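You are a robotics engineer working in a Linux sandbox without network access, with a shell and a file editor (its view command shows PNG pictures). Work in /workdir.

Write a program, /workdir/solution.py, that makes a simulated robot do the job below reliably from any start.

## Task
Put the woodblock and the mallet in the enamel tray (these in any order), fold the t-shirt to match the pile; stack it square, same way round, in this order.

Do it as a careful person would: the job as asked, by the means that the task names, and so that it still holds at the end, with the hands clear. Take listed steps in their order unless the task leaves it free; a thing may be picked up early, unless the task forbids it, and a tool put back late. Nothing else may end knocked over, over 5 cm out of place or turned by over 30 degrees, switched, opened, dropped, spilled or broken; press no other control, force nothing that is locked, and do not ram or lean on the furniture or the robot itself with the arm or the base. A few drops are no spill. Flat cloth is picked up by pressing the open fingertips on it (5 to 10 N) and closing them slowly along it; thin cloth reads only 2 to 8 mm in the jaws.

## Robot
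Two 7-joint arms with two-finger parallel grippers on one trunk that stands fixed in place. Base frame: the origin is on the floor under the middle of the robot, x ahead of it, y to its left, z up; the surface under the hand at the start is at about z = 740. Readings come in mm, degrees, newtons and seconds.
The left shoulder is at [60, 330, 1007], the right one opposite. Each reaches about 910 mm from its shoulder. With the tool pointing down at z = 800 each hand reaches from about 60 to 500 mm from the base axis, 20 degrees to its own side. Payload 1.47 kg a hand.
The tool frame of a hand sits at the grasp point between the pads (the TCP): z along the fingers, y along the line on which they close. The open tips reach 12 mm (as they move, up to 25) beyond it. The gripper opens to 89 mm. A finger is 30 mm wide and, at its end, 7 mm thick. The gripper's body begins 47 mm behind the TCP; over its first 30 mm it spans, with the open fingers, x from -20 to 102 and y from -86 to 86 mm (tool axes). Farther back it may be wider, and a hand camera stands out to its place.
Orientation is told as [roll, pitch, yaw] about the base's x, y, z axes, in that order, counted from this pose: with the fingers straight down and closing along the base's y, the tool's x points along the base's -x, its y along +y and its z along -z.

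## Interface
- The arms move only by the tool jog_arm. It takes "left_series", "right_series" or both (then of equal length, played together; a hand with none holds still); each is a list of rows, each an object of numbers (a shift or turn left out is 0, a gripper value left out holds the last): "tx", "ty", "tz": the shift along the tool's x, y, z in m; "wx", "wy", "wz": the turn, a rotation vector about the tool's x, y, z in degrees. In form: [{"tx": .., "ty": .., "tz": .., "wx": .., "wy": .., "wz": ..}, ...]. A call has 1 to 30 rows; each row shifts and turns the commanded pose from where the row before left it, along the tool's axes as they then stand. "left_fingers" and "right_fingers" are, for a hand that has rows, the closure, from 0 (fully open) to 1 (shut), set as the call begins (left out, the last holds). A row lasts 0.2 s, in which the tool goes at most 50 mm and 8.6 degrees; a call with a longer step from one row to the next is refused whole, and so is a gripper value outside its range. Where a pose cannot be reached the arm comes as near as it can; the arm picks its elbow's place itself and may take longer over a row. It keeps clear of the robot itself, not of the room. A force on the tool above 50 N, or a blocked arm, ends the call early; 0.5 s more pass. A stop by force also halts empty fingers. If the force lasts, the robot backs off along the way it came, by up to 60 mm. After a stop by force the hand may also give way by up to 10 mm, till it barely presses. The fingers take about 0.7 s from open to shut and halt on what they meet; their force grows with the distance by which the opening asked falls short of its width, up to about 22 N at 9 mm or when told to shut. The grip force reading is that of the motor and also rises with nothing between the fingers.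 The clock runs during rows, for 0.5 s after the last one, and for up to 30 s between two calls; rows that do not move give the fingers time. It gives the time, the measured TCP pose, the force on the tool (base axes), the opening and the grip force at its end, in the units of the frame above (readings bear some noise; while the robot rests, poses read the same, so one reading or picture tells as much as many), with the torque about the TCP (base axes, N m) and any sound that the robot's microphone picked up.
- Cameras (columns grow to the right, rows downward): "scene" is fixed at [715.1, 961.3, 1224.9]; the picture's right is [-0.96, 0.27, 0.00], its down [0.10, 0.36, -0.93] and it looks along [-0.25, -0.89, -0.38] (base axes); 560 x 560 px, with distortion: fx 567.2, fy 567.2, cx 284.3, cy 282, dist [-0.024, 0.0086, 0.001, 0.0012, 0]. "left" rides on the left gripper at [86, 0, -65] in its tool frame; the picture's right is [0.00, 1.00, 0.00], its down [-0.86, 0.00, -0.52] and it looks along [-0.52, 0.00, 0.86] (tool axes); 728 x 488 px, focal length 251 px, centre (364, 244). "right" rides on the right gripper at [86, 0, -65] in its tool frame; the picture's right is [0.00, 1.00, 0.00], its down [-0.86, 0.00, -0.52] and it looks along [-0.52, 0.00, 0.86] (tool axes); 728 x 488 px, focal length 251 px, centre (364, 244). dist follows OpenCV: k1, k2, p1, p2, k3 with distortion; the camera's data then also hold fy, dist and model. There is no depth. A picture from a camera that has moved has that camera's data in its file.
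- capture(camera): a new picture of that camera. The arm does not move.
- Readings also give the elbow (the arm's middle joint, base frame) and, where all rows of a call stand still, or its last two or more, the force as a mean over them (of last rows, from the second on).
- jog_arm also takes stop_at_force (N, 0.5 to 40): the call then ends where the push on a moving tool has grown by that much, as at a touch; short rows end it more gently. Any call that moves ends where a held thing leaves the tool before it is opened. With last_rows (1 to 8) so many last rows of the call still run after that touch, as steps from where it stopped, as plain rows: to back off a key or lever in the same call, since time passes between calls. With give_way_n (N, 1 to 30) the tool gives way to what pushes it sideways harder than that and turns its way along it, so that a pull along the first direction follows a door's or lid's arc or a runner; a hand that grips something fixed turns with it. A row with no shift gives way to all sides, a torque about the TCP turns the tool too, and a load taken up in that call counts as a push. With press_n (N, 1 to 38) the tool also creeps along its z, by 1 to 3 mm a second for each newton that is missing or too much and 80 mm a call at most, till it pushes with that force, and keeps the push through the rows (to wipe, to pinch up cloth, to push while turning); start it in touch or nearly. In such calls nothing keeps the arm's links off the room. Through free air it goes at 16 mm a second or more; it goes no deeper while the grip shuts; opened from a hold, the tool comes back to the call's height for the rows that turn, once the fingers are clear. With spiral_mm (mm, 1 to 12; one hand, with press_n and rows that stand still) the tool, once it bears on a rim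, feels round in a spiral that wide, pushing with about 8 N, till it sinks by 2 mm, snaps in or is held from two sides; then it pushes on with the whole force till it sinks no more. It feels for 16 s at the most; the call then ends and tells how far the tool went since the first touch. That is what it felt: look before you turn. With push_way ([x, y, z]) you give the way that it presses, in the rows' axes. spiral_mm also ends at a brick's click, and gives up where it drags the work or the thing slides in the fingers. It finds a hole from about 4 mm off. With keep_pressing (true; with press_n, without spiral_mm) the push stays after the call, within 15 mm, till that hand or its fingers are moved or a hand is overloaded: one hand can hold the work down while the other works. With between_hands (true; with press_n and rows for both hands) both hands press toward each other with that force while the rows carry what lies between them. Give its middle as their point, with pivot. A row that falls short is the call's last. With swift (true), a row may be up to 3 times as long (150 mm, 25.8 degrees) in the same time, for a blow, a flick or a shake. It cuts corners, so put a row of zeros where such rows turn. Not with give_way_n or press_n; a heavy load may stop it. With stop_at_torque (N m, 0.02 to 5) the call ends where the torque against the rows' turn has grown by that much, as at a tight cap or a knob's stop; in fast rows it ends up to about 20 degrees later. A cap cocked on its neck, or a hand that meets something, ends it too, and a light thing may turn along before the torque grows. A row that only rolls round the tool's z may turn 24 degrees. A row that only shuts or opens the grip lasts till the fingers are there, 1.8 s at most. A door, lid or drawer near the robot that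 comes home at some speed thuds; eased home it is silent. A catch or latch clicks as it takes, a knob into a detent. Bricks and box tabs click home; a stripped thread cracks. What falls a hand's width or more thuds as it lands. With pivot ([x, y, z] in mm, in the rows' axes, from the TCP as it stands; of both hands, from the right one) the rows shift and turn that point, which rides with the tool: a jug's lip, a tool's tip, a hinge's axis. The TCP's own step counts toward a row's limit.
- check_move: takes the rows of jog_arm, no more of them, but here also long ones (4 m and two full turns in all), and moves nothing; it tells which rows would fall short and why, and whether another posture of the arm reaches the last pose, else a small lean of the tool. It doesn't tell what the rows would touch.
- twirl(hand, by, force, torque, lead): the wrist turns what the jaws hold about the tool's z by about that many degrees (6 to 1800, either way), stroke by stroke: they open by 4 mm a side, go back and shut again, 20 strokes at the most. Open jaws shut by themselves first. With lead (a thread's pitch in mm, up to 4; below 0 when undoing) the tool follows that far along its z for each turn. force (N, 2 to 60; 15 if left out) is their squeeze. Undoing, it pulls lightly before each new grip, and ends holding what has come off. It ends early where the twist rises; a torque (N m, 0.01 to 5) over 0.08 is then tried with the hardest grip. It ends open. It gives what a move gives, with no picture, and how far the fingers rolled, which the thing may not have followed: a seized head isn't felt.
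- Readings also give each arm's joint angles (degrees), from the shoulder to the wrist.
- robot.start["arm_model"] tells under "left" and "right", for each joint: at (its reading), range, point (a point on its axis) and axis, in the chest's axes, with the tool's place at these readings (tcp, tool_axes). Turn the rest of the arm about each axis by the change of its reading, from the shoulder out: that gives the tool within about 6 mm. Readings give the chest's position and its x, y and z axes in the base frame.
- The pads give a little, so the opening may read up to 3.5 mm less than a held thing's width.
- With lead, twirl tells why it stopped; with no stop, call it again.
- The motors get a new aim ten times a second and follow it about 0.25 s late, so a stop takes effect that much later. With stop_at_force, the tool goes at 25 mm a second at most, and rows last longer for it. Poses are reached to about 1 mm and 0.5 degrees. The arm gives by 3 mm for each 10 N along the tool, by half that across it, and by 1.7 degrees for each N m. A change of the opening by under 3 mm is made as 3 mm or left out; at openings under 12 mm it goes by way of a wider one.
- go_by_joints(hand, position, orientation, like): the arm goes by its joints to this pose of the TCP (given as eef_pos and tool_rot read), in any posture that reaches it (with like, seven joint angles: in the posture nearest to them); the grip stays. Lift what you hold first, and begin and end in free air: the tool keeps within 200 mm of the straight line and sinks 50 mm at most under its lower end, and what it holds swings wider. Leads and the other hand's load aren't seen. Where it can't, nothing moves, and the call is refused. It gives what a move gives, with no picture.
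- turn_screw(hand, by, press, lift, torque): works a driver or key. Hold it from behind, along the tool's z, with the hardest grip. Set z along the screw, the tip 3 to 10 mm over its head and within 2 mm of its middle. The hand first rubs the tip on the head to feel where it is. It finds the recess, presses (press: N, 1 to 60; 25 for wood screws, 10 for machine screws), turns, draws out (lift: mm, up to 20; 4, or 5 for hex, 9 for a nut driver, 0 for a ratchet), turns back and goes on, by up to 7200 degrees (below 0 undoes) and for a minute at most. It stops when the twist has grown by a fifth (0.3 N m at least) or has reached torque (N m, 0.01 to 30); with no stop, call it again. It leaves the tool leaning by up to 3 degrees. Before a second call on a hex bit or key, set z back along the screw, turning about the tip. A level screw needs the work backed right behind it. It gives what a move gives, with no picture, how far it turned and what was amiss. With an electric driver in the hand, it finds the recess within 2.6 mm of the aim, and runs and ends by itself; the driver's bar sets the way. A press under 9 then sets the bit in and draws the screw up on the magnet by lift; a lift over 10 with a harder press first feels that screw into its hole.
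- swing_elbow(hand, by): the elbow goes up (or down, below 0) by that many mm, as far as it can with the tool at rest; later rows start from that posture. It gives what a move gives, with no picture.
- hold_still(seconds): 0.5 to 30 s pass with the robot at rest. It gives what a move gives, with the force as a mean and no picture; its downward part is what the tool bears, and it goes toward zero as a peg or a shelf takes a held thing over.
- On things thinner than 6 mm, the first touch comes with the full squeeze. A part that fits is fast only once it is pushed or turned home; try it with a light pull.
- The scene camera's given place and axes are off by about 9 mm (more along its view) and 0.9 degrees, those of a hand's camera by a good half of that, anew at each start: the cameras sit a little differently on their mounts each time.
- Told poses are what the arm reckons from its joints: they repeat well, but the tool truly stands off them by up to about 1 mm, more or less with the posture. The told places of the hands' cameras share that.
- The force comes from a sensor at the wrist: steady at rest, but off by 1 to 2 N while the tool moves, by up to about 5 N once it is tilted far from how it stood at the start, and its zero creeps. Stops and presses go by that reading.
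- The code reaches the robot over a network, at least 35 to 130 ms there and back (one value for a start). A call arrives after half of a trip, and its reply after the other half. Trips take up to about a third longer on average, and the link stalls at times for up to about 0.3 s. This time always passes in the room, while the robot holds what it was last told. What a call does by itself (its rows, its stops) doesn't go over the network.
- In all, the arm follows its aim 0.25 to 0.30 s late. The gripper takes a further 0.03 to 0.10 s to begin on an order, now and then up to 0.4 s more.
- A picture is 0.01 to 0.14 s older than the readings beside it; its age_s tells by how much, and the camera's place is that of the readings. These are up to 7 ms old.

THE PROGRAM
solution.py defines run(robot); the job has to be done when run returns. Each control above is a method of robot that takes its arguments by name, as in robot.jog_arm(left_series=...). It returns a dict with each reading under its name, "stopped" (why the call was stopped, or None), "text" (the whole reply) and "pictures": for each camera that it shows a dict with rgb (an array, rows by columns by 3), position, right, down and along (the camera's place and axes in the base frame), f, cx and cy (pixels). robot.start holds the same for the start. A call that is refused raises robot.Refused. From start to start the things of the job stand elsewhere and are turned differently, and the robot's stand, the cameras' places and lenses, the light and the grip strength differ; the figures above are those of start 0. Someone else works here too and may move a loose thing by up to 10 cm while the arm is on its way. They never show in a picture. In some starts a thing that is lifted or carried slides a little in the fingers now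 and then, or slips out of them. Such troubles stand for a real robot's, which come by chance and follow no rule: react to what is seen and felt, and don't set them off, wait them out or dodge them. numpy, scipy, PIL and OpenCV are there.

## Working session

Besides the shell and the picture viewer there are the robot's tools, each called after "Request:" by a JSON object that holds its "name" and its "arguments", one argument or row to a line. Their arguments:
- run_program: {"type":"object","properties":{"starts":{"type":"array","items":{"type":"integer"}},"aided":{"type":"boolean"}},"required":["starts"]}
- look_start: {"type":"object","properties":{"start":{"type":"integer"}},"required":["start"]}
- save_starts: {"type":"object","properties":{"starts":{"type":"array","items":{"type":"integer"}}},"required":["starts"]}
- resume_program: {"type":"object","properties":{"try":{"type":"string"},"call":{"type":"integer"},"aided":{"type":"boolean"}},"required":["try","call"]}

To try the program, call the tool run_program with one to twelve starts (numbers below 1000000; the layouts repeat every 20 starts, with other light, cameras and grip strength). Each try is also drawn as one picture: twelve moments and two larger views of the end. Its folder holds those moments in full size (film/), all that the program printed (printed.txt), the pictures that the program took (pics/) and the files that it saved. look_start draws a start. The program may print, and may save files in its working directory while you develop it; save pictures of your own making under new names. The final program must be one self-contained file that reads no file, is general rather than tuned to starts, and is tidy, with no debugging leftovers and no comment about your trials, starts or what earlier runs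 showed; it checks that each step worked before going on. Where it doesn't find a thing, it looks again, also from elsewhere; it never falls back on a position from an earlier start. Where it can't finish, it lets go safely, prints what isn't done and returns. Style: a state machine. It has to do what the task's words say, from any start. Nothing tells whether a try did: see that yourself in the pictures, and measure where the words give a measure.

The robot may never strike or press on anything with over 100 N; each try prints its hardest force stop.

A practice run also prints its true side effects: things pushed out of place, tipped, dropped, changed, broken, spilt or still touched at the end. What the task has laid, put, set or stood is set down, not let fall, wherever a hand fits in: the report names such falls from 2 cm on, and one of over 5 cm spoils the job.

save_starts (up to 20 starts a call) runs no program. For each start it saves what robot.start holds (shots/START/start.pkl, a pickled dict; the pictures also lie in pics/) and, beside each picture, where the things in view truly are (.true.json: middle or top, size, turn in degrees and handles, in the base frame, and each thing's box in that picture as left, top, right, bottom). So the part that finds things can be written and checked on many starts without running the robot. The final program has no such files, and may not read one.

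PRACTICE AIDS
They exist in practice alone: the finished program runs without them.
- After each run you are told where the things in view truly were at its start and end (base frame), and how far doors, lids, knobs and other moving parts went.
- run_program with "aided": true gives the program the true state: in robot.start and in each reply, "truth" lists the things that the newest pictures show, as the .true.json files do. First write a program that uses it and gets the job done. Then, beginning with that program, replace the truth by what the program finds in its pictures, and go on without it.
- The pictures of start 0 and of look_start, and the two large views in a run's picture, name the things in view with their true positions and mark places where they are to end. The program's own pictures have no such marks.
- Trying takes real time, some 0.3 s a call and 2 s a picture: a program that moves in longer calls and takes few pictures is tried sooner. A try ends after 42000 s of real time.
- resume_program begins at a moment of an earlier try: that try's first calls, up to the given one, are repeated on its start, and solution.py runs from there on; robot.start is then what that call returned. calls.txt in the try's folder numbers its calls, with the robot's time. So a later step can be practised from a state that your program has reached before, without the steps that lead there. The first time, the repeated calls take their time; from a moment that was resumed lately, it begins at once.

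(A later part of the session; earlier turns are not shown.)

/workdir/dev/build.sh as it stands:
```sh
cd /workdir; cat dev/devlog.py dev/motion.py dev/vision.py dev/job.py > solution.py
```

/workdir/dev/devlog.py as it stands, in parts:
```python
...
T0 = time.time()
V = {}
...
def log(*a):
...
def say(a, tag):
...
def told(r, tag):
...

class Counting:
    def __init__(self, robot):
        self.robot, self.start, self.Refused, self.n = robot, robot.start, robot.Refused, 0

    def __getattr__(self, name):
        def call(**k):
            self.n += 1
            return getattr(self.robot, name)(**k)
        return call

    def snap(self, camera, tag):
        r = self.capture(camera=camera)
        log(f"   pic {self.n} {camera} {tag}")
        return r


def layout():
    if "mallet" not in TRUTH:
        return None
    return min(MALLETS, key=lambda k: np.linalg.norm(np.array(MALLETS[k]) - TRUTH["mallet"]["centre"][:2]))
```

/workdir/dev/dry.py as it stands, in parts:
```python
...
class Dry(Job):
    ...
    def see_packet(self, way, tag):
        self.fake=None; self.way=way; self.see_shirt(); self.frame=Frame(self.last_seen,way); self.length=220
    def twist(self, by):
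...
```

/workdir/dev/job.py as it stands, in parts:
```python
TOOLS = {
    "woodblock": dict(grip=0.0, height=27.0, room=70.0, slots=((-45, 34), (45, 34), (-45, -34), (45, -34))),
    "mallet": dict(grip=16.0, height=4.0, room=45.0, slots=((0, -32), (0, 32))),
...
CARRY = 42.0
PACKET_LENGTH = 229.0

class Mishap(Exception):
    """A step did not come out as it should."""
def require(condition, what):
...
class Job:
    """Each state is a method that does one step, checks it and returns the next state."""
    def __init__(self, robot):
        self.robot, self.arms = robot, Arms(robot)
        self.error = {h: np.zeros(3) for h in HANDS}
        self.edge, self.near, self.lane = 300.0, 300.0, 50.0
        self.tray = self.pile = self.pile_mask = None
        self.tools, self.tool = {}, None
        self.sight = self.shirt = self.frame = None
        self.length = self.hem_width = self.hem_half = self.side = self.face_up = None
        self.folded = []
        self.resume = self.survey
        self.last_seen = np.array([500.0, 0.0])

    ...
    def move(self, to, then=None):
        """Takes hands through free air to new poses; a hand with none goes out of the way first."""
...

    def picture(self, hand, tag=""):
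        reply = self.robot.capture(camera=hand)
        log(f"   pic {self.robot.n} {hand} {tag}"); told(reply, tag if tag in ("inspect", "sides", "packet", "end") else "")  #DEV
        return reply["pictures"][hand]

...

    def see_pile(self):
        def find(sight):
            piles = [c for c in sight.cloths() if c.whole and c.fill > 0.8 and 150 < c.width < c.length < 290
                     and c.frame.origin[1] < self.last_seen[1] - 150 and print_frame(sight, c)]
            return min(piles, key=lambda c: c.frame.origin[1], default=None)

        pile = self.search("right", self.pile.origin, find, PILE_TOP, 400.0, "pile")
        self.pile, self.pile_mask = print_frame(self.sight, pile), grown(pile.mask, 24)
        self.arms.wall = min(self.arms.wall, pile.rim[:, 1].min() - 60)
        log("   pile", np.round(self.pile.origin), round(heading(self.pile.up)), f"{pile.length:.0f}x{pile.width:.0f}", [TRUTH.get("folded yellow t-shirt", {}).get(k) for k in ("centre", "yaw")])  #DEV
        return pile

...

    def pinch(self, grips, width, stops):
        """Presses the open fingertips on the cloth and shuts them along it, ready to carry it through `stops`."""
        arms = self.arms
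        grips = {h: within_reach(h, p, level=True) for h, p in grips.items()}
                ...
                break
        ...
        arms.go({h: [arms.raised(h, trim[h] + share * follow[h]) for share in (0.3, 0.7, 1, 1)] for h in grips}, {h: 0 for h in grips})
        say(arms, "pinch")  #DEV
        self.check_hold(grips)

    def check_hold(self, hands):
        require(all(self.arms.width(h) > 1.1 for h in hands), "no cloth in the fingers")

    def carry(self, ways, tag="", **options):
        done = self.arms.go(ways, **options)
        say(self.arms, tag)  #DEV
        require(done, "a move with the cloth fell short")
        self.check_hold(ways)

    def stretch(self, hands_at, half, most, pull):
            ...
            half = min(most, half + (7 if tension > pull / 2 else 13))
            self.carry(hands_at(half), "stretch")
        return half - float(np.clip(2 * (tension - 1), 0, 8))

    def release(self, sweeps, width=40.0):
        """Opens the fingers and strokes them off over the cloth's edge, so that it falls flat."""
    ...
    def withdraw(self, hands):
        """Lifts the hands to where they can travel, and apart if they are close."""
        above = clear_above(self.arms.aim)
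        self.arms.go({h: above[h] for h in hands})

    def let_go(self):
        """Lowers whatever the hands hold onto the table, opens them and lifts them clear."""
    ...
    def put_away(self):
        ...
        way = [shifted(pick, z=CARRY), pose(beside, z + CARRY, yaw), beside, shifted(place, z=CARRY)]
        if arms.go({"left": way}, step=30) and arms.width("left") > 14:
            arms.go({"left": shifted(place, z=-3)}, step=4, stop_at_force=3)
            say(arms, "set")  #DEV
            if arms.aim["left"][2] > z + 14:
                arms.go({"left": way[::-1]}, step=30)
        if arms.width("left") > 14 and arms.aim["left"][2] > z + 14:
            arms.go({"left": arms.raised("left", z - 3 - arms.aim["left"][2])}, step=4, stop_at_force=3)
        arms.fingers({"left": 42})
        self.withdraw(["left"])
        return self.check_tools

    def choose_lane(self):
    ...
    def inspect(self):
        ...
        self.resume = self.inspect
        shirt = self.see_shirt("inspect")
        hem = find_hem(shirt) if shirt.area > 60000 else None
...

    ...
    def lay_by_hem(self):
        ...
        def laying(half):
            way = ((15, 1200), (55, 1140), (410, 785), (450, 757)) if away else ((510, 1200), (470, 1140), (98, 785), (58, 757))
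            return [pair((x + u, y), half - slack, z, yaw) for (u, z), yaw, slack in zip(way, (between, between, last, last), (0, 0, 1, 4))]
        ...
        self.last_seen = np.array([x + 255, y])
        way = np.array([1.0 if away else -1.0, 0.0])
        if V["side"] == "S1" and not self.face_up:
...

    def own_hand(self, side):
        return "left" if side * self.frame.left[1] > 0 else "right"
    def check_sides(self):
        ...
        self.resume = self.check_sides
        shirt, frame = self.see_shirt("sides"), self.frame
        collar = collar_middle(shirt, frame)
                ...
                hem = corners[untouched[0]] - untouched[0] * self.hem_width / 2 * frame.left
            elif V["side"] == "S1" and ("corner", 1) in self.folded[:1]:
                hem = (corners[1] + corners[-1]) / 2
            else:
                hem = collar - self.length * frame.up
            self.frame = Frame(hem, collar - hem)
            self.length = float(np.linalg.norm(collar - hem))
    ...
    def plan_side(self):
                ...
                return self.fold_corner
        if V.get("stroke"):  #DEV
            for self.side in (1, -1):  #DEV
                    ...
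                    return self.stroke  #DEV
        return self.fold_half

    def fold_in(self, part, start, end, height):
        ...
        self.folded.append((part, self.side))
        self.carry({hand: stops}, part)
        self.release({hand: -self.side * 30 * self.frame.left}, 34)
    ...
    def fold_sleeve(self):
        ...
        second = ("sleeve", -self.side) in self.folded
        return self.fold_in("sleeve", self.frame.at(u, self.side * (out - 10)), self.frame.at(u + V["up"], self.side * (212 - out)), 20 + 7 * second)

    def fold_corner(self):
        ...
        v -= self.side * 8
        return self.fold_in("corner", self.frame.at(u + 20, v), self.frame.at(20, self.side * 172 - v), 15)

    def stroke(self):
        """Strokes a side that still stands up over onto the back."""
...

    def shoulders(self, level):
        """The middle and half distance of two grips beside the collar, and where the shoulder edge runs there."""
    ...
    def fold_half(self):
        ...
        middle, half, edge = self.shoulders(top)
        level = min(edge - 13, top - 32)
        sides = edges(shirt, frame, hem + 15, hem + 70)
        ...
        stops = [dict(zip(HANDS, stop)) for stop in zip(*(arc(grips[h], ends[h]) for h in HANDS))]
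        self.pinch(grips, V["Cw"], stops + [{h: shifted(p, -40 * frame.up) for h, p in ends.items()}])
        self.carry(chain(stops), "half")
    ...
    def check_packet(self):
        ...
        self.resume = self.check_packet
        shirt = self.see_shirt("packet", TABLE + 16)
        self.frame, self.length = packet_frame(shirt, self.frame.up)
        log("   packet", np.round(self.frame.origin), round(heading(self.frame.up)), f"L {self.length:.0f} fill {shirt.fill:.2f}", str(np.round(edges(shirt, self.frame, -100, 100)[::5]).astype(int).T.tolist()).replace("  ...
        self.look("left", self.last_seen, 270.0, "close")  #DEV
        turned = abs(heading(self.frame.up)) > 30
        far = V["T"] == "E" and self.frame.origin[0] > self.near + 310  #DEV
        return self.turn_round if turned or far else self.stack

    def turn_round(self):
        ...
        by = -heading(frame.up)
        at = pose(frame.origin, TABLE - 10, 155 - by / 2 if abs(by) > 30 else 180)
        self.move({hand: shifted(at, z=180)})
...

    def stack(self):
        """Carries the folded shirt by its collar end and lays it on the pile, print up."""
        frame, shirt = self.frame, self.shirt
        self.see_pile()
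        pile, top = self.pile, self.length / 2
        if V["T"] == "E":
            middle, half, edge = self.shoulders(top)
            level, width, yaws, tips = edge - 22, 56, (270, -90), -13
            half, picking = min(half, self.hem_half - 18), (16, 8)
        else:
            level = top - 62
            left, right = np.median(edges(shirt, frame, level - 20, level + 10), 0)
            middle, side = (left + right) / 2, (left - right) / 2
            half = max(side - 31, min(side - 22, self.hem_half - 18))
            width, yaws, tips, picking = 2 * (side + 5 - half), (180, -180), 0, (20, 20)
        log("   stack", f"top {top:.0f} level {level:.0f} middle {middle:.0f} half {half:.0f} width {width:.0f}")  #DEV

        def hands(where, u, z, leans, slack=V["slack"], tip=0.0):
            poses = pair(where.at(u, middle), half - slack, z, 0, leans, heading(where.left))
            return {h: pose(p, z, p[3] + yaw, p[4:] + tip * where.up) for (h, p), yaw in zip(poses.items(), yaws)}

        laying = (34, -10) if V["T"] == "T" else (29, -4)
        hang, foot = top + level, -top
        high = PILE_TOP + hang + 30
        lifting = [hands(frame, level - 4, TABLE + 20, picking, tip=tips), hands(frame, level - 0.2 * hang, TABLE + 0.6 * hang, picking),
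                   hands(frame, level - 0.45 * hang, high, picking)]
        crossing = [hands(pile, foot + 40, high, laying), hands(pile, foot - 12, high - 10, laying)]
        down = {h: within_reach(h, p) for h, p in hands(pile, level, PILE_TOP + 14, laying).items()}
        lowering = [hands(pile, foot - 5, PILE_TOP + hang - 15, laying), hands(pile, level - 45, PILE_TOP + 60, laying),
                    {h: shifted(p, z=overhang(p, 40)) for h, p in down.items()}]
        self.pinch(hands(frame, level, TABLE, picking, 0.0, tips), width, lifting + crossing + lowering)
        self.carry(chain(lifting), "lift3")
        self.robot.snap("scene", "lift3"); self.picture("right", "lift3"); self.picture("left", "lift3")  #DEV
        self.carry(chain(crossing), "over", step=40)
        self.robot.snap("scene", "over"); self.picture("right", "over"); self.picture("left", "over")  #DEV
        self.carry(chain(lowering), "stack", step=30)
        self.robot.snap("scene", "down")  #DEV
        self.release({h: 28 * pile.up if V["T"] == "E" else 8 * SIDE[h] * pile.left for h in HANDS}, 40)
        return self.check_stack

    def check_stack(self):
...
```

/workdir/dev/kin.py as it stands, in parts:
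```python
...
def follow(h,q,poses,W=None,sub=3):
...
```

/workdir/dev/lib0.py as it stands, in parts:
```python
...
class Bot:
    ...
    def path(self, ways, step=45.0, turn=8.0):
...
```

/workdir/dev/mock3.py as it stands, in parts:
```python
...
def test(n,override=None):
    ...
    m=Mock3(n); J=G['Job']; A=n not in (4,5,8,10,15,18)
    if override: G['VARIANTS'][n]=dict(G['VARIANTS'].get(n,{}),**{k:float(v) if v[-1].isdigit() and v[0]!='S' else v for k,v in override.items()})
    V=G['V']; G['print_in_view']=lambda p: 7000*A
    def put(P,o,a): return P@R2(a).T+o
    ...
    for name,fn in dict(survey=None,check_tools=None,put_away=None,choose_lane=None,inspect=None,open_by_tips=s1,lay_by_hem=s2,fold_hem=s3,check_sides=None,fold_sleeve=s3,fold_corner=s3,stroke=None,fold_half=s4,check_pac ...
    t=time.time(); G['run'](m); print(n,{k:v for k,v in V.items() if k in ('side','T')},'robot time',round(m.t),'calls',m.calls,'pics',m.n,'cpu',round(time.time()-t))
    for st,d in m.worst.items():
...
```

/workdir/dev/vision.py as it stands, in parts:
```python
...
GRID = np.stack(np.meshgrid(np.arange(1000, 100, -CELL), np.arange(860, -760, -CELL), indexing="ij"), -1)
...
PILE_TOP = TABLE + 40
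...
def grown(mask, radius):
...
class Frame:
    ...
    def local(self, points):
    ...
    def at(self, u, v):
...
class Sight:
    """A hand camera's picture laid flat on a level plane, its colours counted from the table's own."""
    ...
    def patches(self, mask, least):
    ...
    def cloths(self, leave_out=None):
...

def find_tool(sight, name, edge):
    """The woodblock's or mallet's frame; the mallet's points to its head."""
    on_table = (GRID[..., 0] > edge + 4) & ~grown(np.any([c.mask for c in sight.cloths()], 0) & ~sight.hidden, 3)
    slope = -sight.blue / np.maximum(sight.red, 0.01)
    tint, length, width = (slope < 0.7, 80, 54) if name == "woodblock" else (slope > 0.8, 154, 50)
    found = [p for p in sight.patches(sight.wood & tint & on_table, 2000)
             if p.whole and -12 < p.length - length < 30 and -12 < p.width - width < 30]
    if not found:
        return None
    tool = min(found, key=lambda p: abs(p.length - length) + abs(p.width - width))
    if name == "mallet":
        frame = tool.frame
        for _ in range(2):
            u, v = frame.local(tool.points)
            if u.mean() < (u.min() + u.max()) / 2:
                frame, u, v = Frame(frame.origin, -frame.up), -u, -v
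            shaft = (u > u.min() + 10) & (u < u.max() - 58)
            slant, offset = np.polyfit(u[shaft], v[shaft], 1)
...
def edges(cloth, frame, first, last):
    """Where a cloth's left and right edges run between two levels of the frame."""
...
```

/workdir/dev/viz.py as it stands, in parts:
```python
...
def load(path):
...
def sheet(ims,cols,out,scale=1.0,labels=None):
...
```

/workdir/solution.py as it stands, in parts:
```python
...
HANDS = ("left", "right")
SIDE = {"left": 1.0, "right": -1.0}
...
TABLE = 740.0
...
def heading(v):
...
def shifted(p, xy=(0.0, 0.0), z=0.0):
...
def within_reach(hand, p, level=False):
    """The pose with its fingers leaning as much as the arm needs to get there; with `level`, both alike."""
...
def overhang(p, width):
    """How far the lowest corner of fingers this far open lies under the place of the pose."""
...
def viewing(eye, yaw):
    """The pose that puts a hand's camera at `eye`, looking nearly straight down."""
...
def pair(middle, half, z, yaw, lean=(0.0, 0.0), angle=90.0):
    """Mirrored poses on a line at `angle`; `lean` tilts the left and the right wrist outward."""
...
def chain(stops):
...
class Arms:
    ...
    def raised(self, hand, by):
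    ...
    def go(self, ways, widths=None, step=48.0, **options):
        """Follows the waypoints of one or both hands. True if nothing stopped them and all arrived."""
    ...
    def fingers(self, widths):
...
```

View /tmp/seq.png

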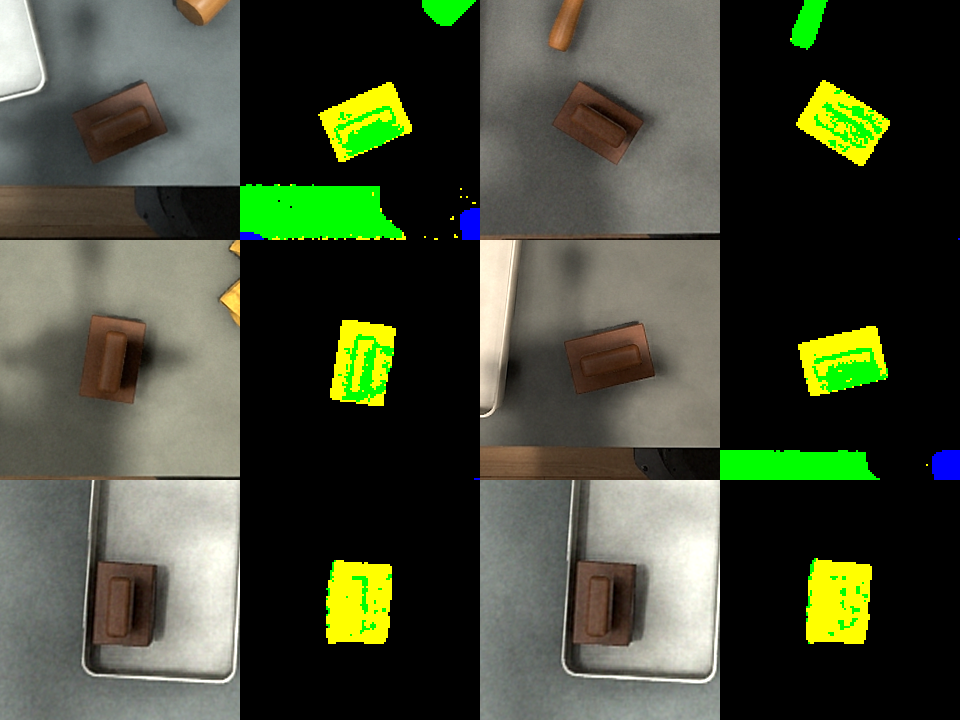

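```bash
cd /workdir; cat > /tmp/edit.py <<'EOF'
import re
s=open('dev/job.py').read()
def rep(a,b,n=1):
    global s
    assert s.count(a)>=1,a
    if n==1: assert s.count(a)==1,(s.count(a),a)
    s=s.replace(a,b)
def cut(start,end):
    global s
    i=s.index(start); j=s.index(end,i); s=s[:i]+s[j:]
def swap(start,end,new):
    global s
    i=s.index(start); j=s.index(end,i) if end else len(s); s=s[:i]+new+s[j:]
rep("PACKET_LENGTH = 229.0","PACKET_LENGTH = 223.0")
rep("slots=((-45, 34), (45, 34), (-45, -34), (45, -34))","slots=((-45, 32), (45, 32), (-45, -32), (45, -32))")
rep("        self.folded = []\n        self.resume","        self.folded, self.misses = [], 0\n        self.resume")
swap('    def picture(self','    def see_pile','''    def picture(self, hand):
        return self.robot.capture(camera=hand)["pictures"][hand]

    def look(self, hand, above, height=460.0):
        self.move({hand: viewing((*above, TABLE + height), SIDE[hand] * 180)})
        if self.arms.width(hand) < 80:
            self.arms.fingers({hand: 89})
        return self.picture(hand)

    def search(self, hand, near, find, level, height=460.0):
        """Looks for a thing from above where it is expected, then from places round about."""
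        for step in ((0, 0), (90, 0), (-90, 0), (0, 140), (0, -140), (120, 200), (120, -200)):
            x = np.clip(near[0] + step[0], max(self.edge + 90, 340 if hand == "left" else 420), 640)
            y = np.clip(near[1] + step[1], *((-150, 560) if hand == "left" else (-400, 150)))
            self.sight = Sight(self.look(hand, (x, y), height if step == (0, 0) else 460.0), self.error[hand], level)
            found = find(self.sight)
            if found is not None:
                return found
            log("   not found from", x, y)  #DEV
        raise Mishap("a thing is nowhere to be seen")

    def see_shirt(self, level=TABLE + 5):
        def find(sight):
            cloth = max(sight.cloths(self.pile_mask), key=lambda c: c.area, default=None)
            return cloth if cloth and cloth.whole and cloth.area > 15000 else None

        self.shirt = self.search("left", self.last_seen, find, level)
        self.last_seen = self.shirt.frame.origin
        self.robot.snap("scene")  #DEV
        return self.shirt

''')
rep('find, PILE_TOP, 400.0, "pile")','find, PILE_TOP, 400.0)')
rep('def pinch(self, grips, width, stops):','def pinch(self, grips, width, stops, least=1.1):')
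rep('''        say(arms, "pinch")  #DEV
        self.check_hold(grips)

    def check_hold(self, hands):
        require(all(self.arms.width(h) > 1.1 for h in hands), "no cloth in the fingers")

    def carry(self, ways, tag="", **options):
        done = self.arms.go(ways, **options)
        say(self.arms, tag)  #DEV
        require(done, "a move with the cloth fell short")
        self.check_hold(ways)
''','''        say(arms, "pinch")  #DEV
        self.misses = 0 if all(arms.width(h) > least for h in grips) else self.misses + 1
        if self.misses:
            arms.go({h: [arms.raised(h, -share * follow[h]) for share in (0.3, 0.7, 1, 1)] for h in grips}, {h: width for h in grips})
            raise Mishap("too little cloth in the fingers")

    def carry(self, ways, **options):
        done = self.arms.go(ways, **options)
        say(self.arms, "carry")  #DEV
        require(done, "a move with the cloth fell short")
        require(all(self.arms.width(h) > 1.1 for h in ways), "the cloth has slipped out")
''')
rep('self.carry(hands_at(half), "stretch")','self.carry(hands_at(half))')
rep('''        self.arms.go({h: above[h] for h in hands})
''','''        return any(self.arms.go({h: above[h] for h in hands}) for _ in range(3))
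''')
rep('''        if arms.go({"left": way}, step=30) and arms.width("left") > 14:
            arms.go({"left": shifted(place, z=-3)}, step=4, stop_at_force=3)
            say(arms, "set")  #DEV
            if arms.aim["left"][2] > z + 14:
                arms.go({"left": way[::-1]}, step=30)
        if arms.width("left") > 14 and arms.aim["left"][2] > z + 14:
            arms.go({"left": arms.raised("left", z - 3 - arms.aim["left"][2])}, step=4, stop_at_force=3)
        arms.fingers({"left": 42})
        self.withdraw(["left"])
        return self.check_tools
''','''        if arms.go({"left": way}, step=30) and not self.set_down(z):
            arms.go({"left": way[::-1]}, step=30)
        self.set_down(z)
        arms.fingers({"left": 42})
        self.withdraw(["left"])
        return self.check_tools

    def set_down(self, z):
        """Lowers a held tool till it stands; false if it bears on something well above the level `z`."""
        arms = self.arms

        def aloft():
            return arms.width("left") > 14 and arms.aim["left"][2] > z + 10

        for force in (3, 7):
            if aloft():
                arms.go({"left": arms.raised("left", z - 3 - arms.aim["left"][2])}, step=4, stop_at_force=force)
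                say(arms, "set")  #DEV
        return not aloft()
''')
rep('self.see_shirt("inspect")','self.see_shirt()')
rep('self.see_shirt("sides")','self.see_shirt()')
rep('self.see_shirt("packet", TABLE + 16)','self.see_shirt(TABLE + 16)')
for t in ('lift','lay','lift2','lay2','half'): s=s.replace(f'), "{t}")','))')
rep('(98, 785), (58, 757)','(104, 785), (64, 757)')
swap('        way = np.array([1.0 if away','    def own_hand','''        self.release({h: (12 if away else -12, 0) for h in HANDS}, 26)
        return self.inspect

''')
cut('            elif V["side"]','            else:\n                hem = collar')
cut('        if V.get("stroke")','        return self.fold_half')
rep('self.carry({hand: stops}, part)','self.carry({hand: stops})')
rep('self.frame.at(u + V["up"], self.side * (212 - out))','self.frame.at(u, self.side * (220 - out))')
rep('self.side * 172 - v','self.side * 174 - v')
cut('    def stroke','    def shoulders')
rep('level = min(edge - 13, top - 32)','level = min(edge - 16, top - 32) - 5 * self.misses')
rep('self.pinch(grips, V["Cw"], stops','self.pinch(grips, 44 + 8 * self.misses, stops')
rep('''        self.look("left", self.last_seen, 270.0, "close")  #DEV
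        turned = abs(heading(self.frame.up)) > 30
        far = V["T"] == "E" and self.frame.origin[0] > self.near + 310  #DEV
        return self.turn_round if turned or far else self.stack
''','''        self.robot.tag = "close"; self.look("left", self.last_seen, 270.0)  #DEV
        return self.turn_round if abs(heading(self.frame.up)) > 30 else self.stack
''')
rep('155 - by / 2 if abs(by) > 30 else 180','155 - by / 2')
swap('    def stack(self)',None,'''    def stack(self):
        """Carries the folded shirt by its sides, near the collar end, and lays it on the pile."""
        frame, shirt = self.frame, self.shirt
        self.see_pile()
        pile, top = self.pile, self.length / 2
        level = top - 68 - 12 * self.misses
        left, right = np.median(edges(shirt, frame, level - 20, level + 10), 0)
        middle, side = (left + right) / 2, (left - right) / 2
        half = max(side - 31, min(side - 25, self.hem_half - 18)) - 3 * self.misses
        width = 2 * (side + 6 - half)
        log("   stack", f"top {top:.0f} level {level:.0f} middle {middle:.0f} side {side:.0f} half {half:.0f} width {width:.0f}")  #DEV

        def hands(where, u, z, leans, slack=3.5):
            return pair(where.at(u, middle), half - slack, z, 180, leans, heading(where.left))

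        picking, laying = (20, 20), (34, -10)
        hang, foot = top + level, -top
        high = PILE_TOP + hang + 30
        lifting = [hands(frame, level - 4, TABLE + 20, picking), hands(frame, level - 0.2 * hang, TABLE + 0.6 * hang, picking),
                   hands(frame, level - 0.45 * hang, high, picking)]
        crossing = [hands(pile, foot + 40, high, laying), hands(pile, foot - 12, high - 10, laying)]
        down = {h: within_reach(h, p) for h, p in hands(pile, level, PILE_TOP + 14, laying).items()}
        lowering = [hands(pile, foot - 5, PILE_TOP + hang - 15, laying), hands(pile, level - 45, PILE_TOP + 60, laying),
                    {h: shifted(p, z=overhang(p, 40)) for h, p in down.items()}]
        self.pinch(hands(frame, level, TABLE, picking, 0.0), width, lifting + crossing + lowering, ALL_LAYERS if self.misses < 2 else 1.1)
        self.carry(chain(lifting))
        for camera in ("scene", "right", "left"): self.robot.snap(camera, "lift3")  #DEV
        self.carry(chain(crossing), step=40)
        for camera in ("scene", "right", "left"): self.robot.snap(camera, "over")  #DEV
        self.carry(chain(lowering), step=30)
        self.robot.snap("scene", "down")  #DEV
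        self.release({h: 8 * SIDE[h] * pile.left for h in HANDS}, 40)
        return self.check_stack

    def check_stack(self):
        """Looks whether the shirt lies square on the pile."""
        self.resume = self.check_stack
        pile = self.pile

        def find(sight):
            return next((c for c in sight.cloths() if np.linalg.norm(c.frame.origin - pile.origin) < 100), None)

        stack = self.search("right", pile.origin, find, PILE_TOP + 16, 400.0)
        u, v = pile.local(stack.rim)
        log("   end", np.round([u.min(), u.max(), v.min(), v.max()]), f"fill {stack.fill:.2f}")  #DEV
        self.robot.snap("scene")  #DEV
        self.robot.tag = "aside"; self.look("right", (max(420, pile.origin[0] + 20), pile.origin[1] + 230), 230.0)  #DEV
        return None


def run(robot):
    told(robot.start, ""); robot = Counting(robot); log("layout", layout())  #DEV
    job = Job(robot)
    state, mishaps = job.survey, 0
    for _ in range(MOST_STEPS):
        robot.enter(state.__name__)  #DEV
        try:
            state = state()
        except Mishap as mishap:
            log("MISHAP", mishap); say(job.arms, "mishap"); robot.snap("scene", "mishap")  #DEV
            job.let_go()
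            mishaps += 1
            if mishaps > MOST_MISHAPS:
                return print("not done:", mishap)
            state = job.resume
        if state is None:
            return
        if time.time() - T0 > 7200: break  #DEV
    job.let_go()
    print("not done: too many steps")
''')
rep("PACKET_LENGTH = 223.0\n","PACKET_LENGTH = 223.0\nALL_LAYERS = 5.85\nMOST_STEPS, MOST_MISHAPS = 44, 6\n")
open('dev/job.py','w').write(s)

s=open('dev/vision.py').read()
swap('def find_tool','    if name == "mallet":','''def find_tool(sight, name, edge):
    """The woodblock's or mallet's frame; the mallet's points to its head."""
    wood = sight.wood & (GRID[..., 0] > edge + 4)
    for cloth in sight.cloths():
        wood &= ~grown(cloth.mask, 3)
    slope = cv2.medianBlur((-sight.blue / np.maximum(sight.red, 0.01)).astype(np.float32), 5)
    tint, length, width = (slope < 0.88, 80, 54) if name == "woodblock" else (slope > 0.8, 154, 50)
    for mask in (wood, wood & tint):
        found = [p for p in sight.patches(mask, 2000)
                 if p.whole and -12 < p.length - length < 30 and -12 < p.width - width < 30
                 and tint[p.mask].mean() > 0.5 and sight.wood[grown(p.mask, 14) & ~grown(p.mask, 6)].mean() < 0.3]
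        if found:
            break
    else:
        return None
    tool = min(found, key=lambda p: abs(p.length - length) + abs(p.width - width))
''')
open('dev/vision.py','w').write(s)

s=open('dev/devlog.py').read()
rep("V = {}\n","")
swap("class Counting","def layout",'''class Counting:
    def __init__(self, robot):
        self.robot, self.start, self.Refused, self.n, self.tag = robot, robot.start, robot.Refused, 0, ""

    def __getattr__(self, name):
        def call(**k):
            self.n += 1
            return getattr(self.robot, name)(**k)
        return call

    def enter(self, state):
        log("==", state)
        self.tag = dict(check_sides="sides", check_packet="packet", check_stack="end", choose_lane="pile", stack="pile").get(state, state)

    def capture(self, camera, tag=None):
        self.n += 1
        tag = tag or self.tag
        r = self.robot.capture(camera=camera)
        log(f"   pic {self.n} {camera} {tag}")
        told(r, tag if camera != "scene" and tag in ("inspect", "sides", "packet", "end") else "")
        return r

    snap = capture


''')
open('dev/devlog.py','w').write(s)
s=open('dev/mock3.py').read()
s=s.replace("    if override: G['VARIANTS'][n]=dict(G['VARIANTS'].get(n,{}),**{k:float(v) if v[-1].isdigit() and v[0]!='S' else v for k,v in override.items()})\n","").replace("V=G['V']; G['print_in_view']","G['ALL_LAYERS']=3; G['print_in_view']").replace("{k:v for k,v in V.items() if k in ('side','T')},","")
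open('dev/mock3.py','w').write(s)
EOF
python3 /tmp/edit.py && sh dev/build.sh && grep -n 'V\[' solution.py; grep -n "self.carry(" dev/job.py; python3 dev/mock3.py 0 4 6 11 15 18
```

```text
147:            self.carry(hands_at(half))
309:        self.carry(chain(lifting))
312:        self.carry(chain(laying(half, away)))
335:        self.carry(chain(lifting))
337:        self.carry(chain(laying(half)))
382:        self.carry({hand: stops})
421:        self.carry(chain(stops))
484:        self.carry(chain(lifting))
486:        self.carry(chain(crossing), step=40)
488:        self.carry(chain(lowering), step=30)
0 robot time 293 calls 139 pics 43 cpu 17
4 robot time 272 calls 130 pics 40 cpu 17
6 robot time 293 calls 139 pics 43 cpu 17
11 robot time 289 calls 139 pics 43 cpu 19
15 robot time 270 calls 130 pics 40 cpu 18
18 robot time 272 calls 130 pics 40 cpu 19
```

```bash
cd /workdir; cat > dev/wb2.py <<'EOF'
import sys,re,glob; sys.path.insert(0,'/workdir/dev')
from viz import *
exec(open('dev/motion.py').read()); exec(open('dev/vision.py').read())
bad=0;tot=0
for run in sorted(glob.glob(f'runs/{sys.argv[1]}_start*')):
    L=open(run+'/dev.log').read()
    e=eval(re.search(r'error (\{.*\})',L)[1])['left']; edge=float(re.search(r'edge (\S+)',L)[1])
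    ns=sorted(int(f.split('/')[-1][:3]) for f in glob.glob(run+'/pics/*.png') if '/000_' not in f)
    st='';i=0;out=[]
    for l in L.split('\n'):
        if l.startswith('== '): st=l[3:]
        if re.match(r'\s+pic ',l):
            n=ns[i]; i+=1
            if st in('check_tools','put_away'):
                S=Sight(load(f'{run}/pics/{n:03d}_left.png'),np.array(e),TABLE+20)
                r=[find_tool(S,k,edge) for k in ('woodblock','mallet')]
                out.append(st[0]+':'+'/'.join('-' if t is None else f'{t.frame.origin[0]:.0f},{t.frame.origin[1]:.0f},{heading(t.frame.up):.0f}({t.length:.0f}x{t.width:.0f})' for t in r))
    print(run[5:],*out)
EOF
python3 dev/wb2.py 009
```

```text
Traceback (most recent call last):
  File "/workdir/dev/wb2.py", line 15, in <module>
    S=Sight(load(f'{run}/pics/{n:03d}_left.png'),np.array(e),TABLE+20)
            ~~~~^^^^^^^^^^^^^^^^^^^^^^^^^^^^^^^^
  File "/workdir/dev/viz.py", line 3, in load
    d=json.load(open(path.replace('.png','.json')))
                ~~~~^^^^^^^^^^^^^^^^^^^^^^^^^^^^^^
FileNotFoundError: [Errno 2] No such file or directory: 'runs/009_start22/pics/023_left.json'
```

```bash
cd /workdir; sed -i "s/if st in('check_tools','put_away'):/if st in('check_tools','put_away') and ' left' in l:/" dev/wb2.py; python3 dev/wb2.py 009; grep -n -B3 -A8 MISHAP runs/009_start22/dev.log | head -30 | cut -c1-200
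```

```text
009_start22 c:329,215,47(87x57)/606,206,148(155x58) p:329,214,47(84x56)/- c:390,144,47(88x58)/606,206,148(156x57) p:391,143,47(84x58)/- p:391,143,48(84x58)/606,204,147(157x62) c:401,428,176(83x65)/606,206,148(156x58) p:-/608,207,148(158x57) c:399,427,175(85x65)/441,356,177(156x58)
009_start33 c:382,239,59(86x57)/495,261,-101(159x57) p:379,236,59(83x58)/495,260,-101(157x62) c:423,512,13(84x64)/495,261,-101(160x57) p:422,510,13(85x83)/495,260,-102(158x57) c:423,512,11(84x65)/482,453,-168(157x58)
009_start34 c:396,182,167(85x59)/651,171,-116(158x65) p:395,180,167(83x59)/- c:476,414,174(84x65)/650,171,-116(161x65) p:-/651,172,-117(157x57) c:475,414,173(83x65)/511,339,173(157x58)
009_start35 c:323,288,114(82x62)/486,243,-133(159x60) p:321,285,114(83x57)/- p:322,289,113(83x58)/486,243,-133(156x57) c:397,485,13(83x65)/486,243,-133(161x60) p:396,484,14(85x84)/487,239,-133(156x56) c:398,485,15(83x66)/460,428,-168(157x56)
009_start36 c:328,298,143(82x61)/523,305,67(158x59) p:325,296,143(83x58)/- c:429,549,14(81x65)/522,305,67(158x60) p:429,547,14(84x80)/523,305,68(158x57) c:429,549,15(82x65)/489,492,13(156x55)
009_start37 c:343,293,165(85x58)/492,292,-167(157x58) p:343,290,165(83x57)/- c:370,505,174(83x65)/492,292,-166(155x62) p:-/493,290,-167(157x57) c:369,505,174(87x65)/409,431,173(156x58)
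009_start38 c:330,334,58(86x56)/479,352,-21(158x58) p:328,332,58(83x57)/- p:329,333,58(83x58)/477,351,-21(157x57) c:386,588,176(84x67)/479,352,-21(159x60) p:383,587,177(92x77)/478,349,-20(156x57) c:387,588,176(84x68)/426,517,-2(154x54)
009_start39 c:349,256,85(83x58)/565,203,-66(160x58) p:345,256,85(83x57)/- c:434,470,180(82x66)/566,204,-67(164x57) p:-/563,203,-67(157x57) c:434,470,180(82x66)/483,404,3(156x54)
009_start44 c:443,159,148(82x60)/638,162,158(158x58) p:440,158,148(83x58)/- c:426,369,16(83x63)/638,162,157(159x58) p:-/635,162,157(157x57) c:428,369,16(84x62)/490,316,-161(156x56)
009_start46 c:330,286,171(84x60)/547,318,-39(160x57) p:328,282,171(84x58)/- p:330,284,171(85x55)/547,317,-37(158x60) c:324,539,6(84x68)/- p:-/545,317,-38(156x57) c:324,539,7(83x69)/378,475,6(156x54)
009_start50 c:346,340,103(84x61)/575,264,42(156x67) p:346,340,104(83x57)/- p:346,341,103(83x59)/576,264,42(156x63) c:371,558,174(83x66)/575,264,41(156x71) p:-/577,264,43(156x56) c:370,558,175(83x67)/409,483,-6(156x54)
009_start51 c:286,292,50(89x57)/420,264,52(157x59) p:284,290,50(84x60)/- c:413,528,180(84x66)/420,263,52(157x57) p:414,525,176(85x59)/- c:413,528,177(86x65)/420,263,52(157x58) p:414,525,176(85x59)/- c:414,528,0(86x66)/420,263,53(157x57) p:-/420,262,53(156x58) c:412,528,178(84x66)/455,456,-4(156x55)
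12-   pic 14 left 
13-   tool woodblock [330. 214.] 47 [[330.0, 213.0, 765.0], 137.0]
14-[  112| 30.0] woodblock l:[329,214,767,227,0,0] F[0,0,0] w0.0 e[332,1304] r:[450,-334,1000,-180,0,0] F[0,0,0] w89.0 e[-306,1302]
15:MISHAP the handle is not in the fingers
16-[  112| 30.0] mishap    l:[329,214,767,227,0,0] F[0,0,0] w0.0 e[332,1304] r:[450,-334,1000,-180,0,0] F[0,0,0] w89.0 e[-306,1302]
17-   pic 18 scene mishap
18-== check_tools
19-   pic 24 left 
20-   tray [443. 386.] -4 {'name': 'tray', 'top': [445.0, 386.0, 744.0], 'size': [144.0, 234.0], 'yaw': -93.0} {'woodblock': ([389.0, 145.0], np.False_), 'mallet': ([604.0, 207.0], np.False_)}
21-== put_away
22-   pic 26 left 
23-   not found from 409.0135803222656 144.71493530273438
```

```bash
cd /workdir; cat > /tmp/c.py <<'EOF'
import sys,re,glob; sys.path.insert(0,'/workdir/dev')
from viz import *
exec(open('dev/motion.py').read()); exec(open('dev/vision.py').read())
run='runs/009_start46'; L=open(run+'/dev.log').read()
e=eval(re.search(r'error (\{.*\})',L)[1])['left']
ns=sorted(int(f.split('/')[-1][:3]) for f in glob.glob(run+'/pics/*.png') if '/000_' not in f)
n=ns[7]; d=load(f'{run}/pics/{n:03d}_left.png'); S=Sight(d,np.array(e),TABLE+20)
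print([(np.round(p.frame.origin).tolist(),round(p.length),round(p.width),p.whole,round(S.wood[grown(p.mask, 14) & ~grown(p.mask, 6)].mean(),2)) for p in S.patches(S.wood&(GRID[...,0]>208),1000)], [(np.round(p.frame.origin).tolist(),round(p.length),round(p.width)) for p in S.cloths()])
m=np.dstack([S.yellow,S.wood,S.hidden]).astype(np.uint8)*255
sheet([d['rgb'],m[:,:728]],2,'/tmp/seq.png',0.8)
EOF
python3 /tmp/c.py
```

```text
[([324.0, 539.0], 84, 68, True, np.float64(0.0)), ([405.0, 818.0], 392, 86, True, np.float64(0.16)), ([545.0, 317.0], 163, 57, False, np.float64(0.0))] [([443.0, 56.0], 274, 177)]
```

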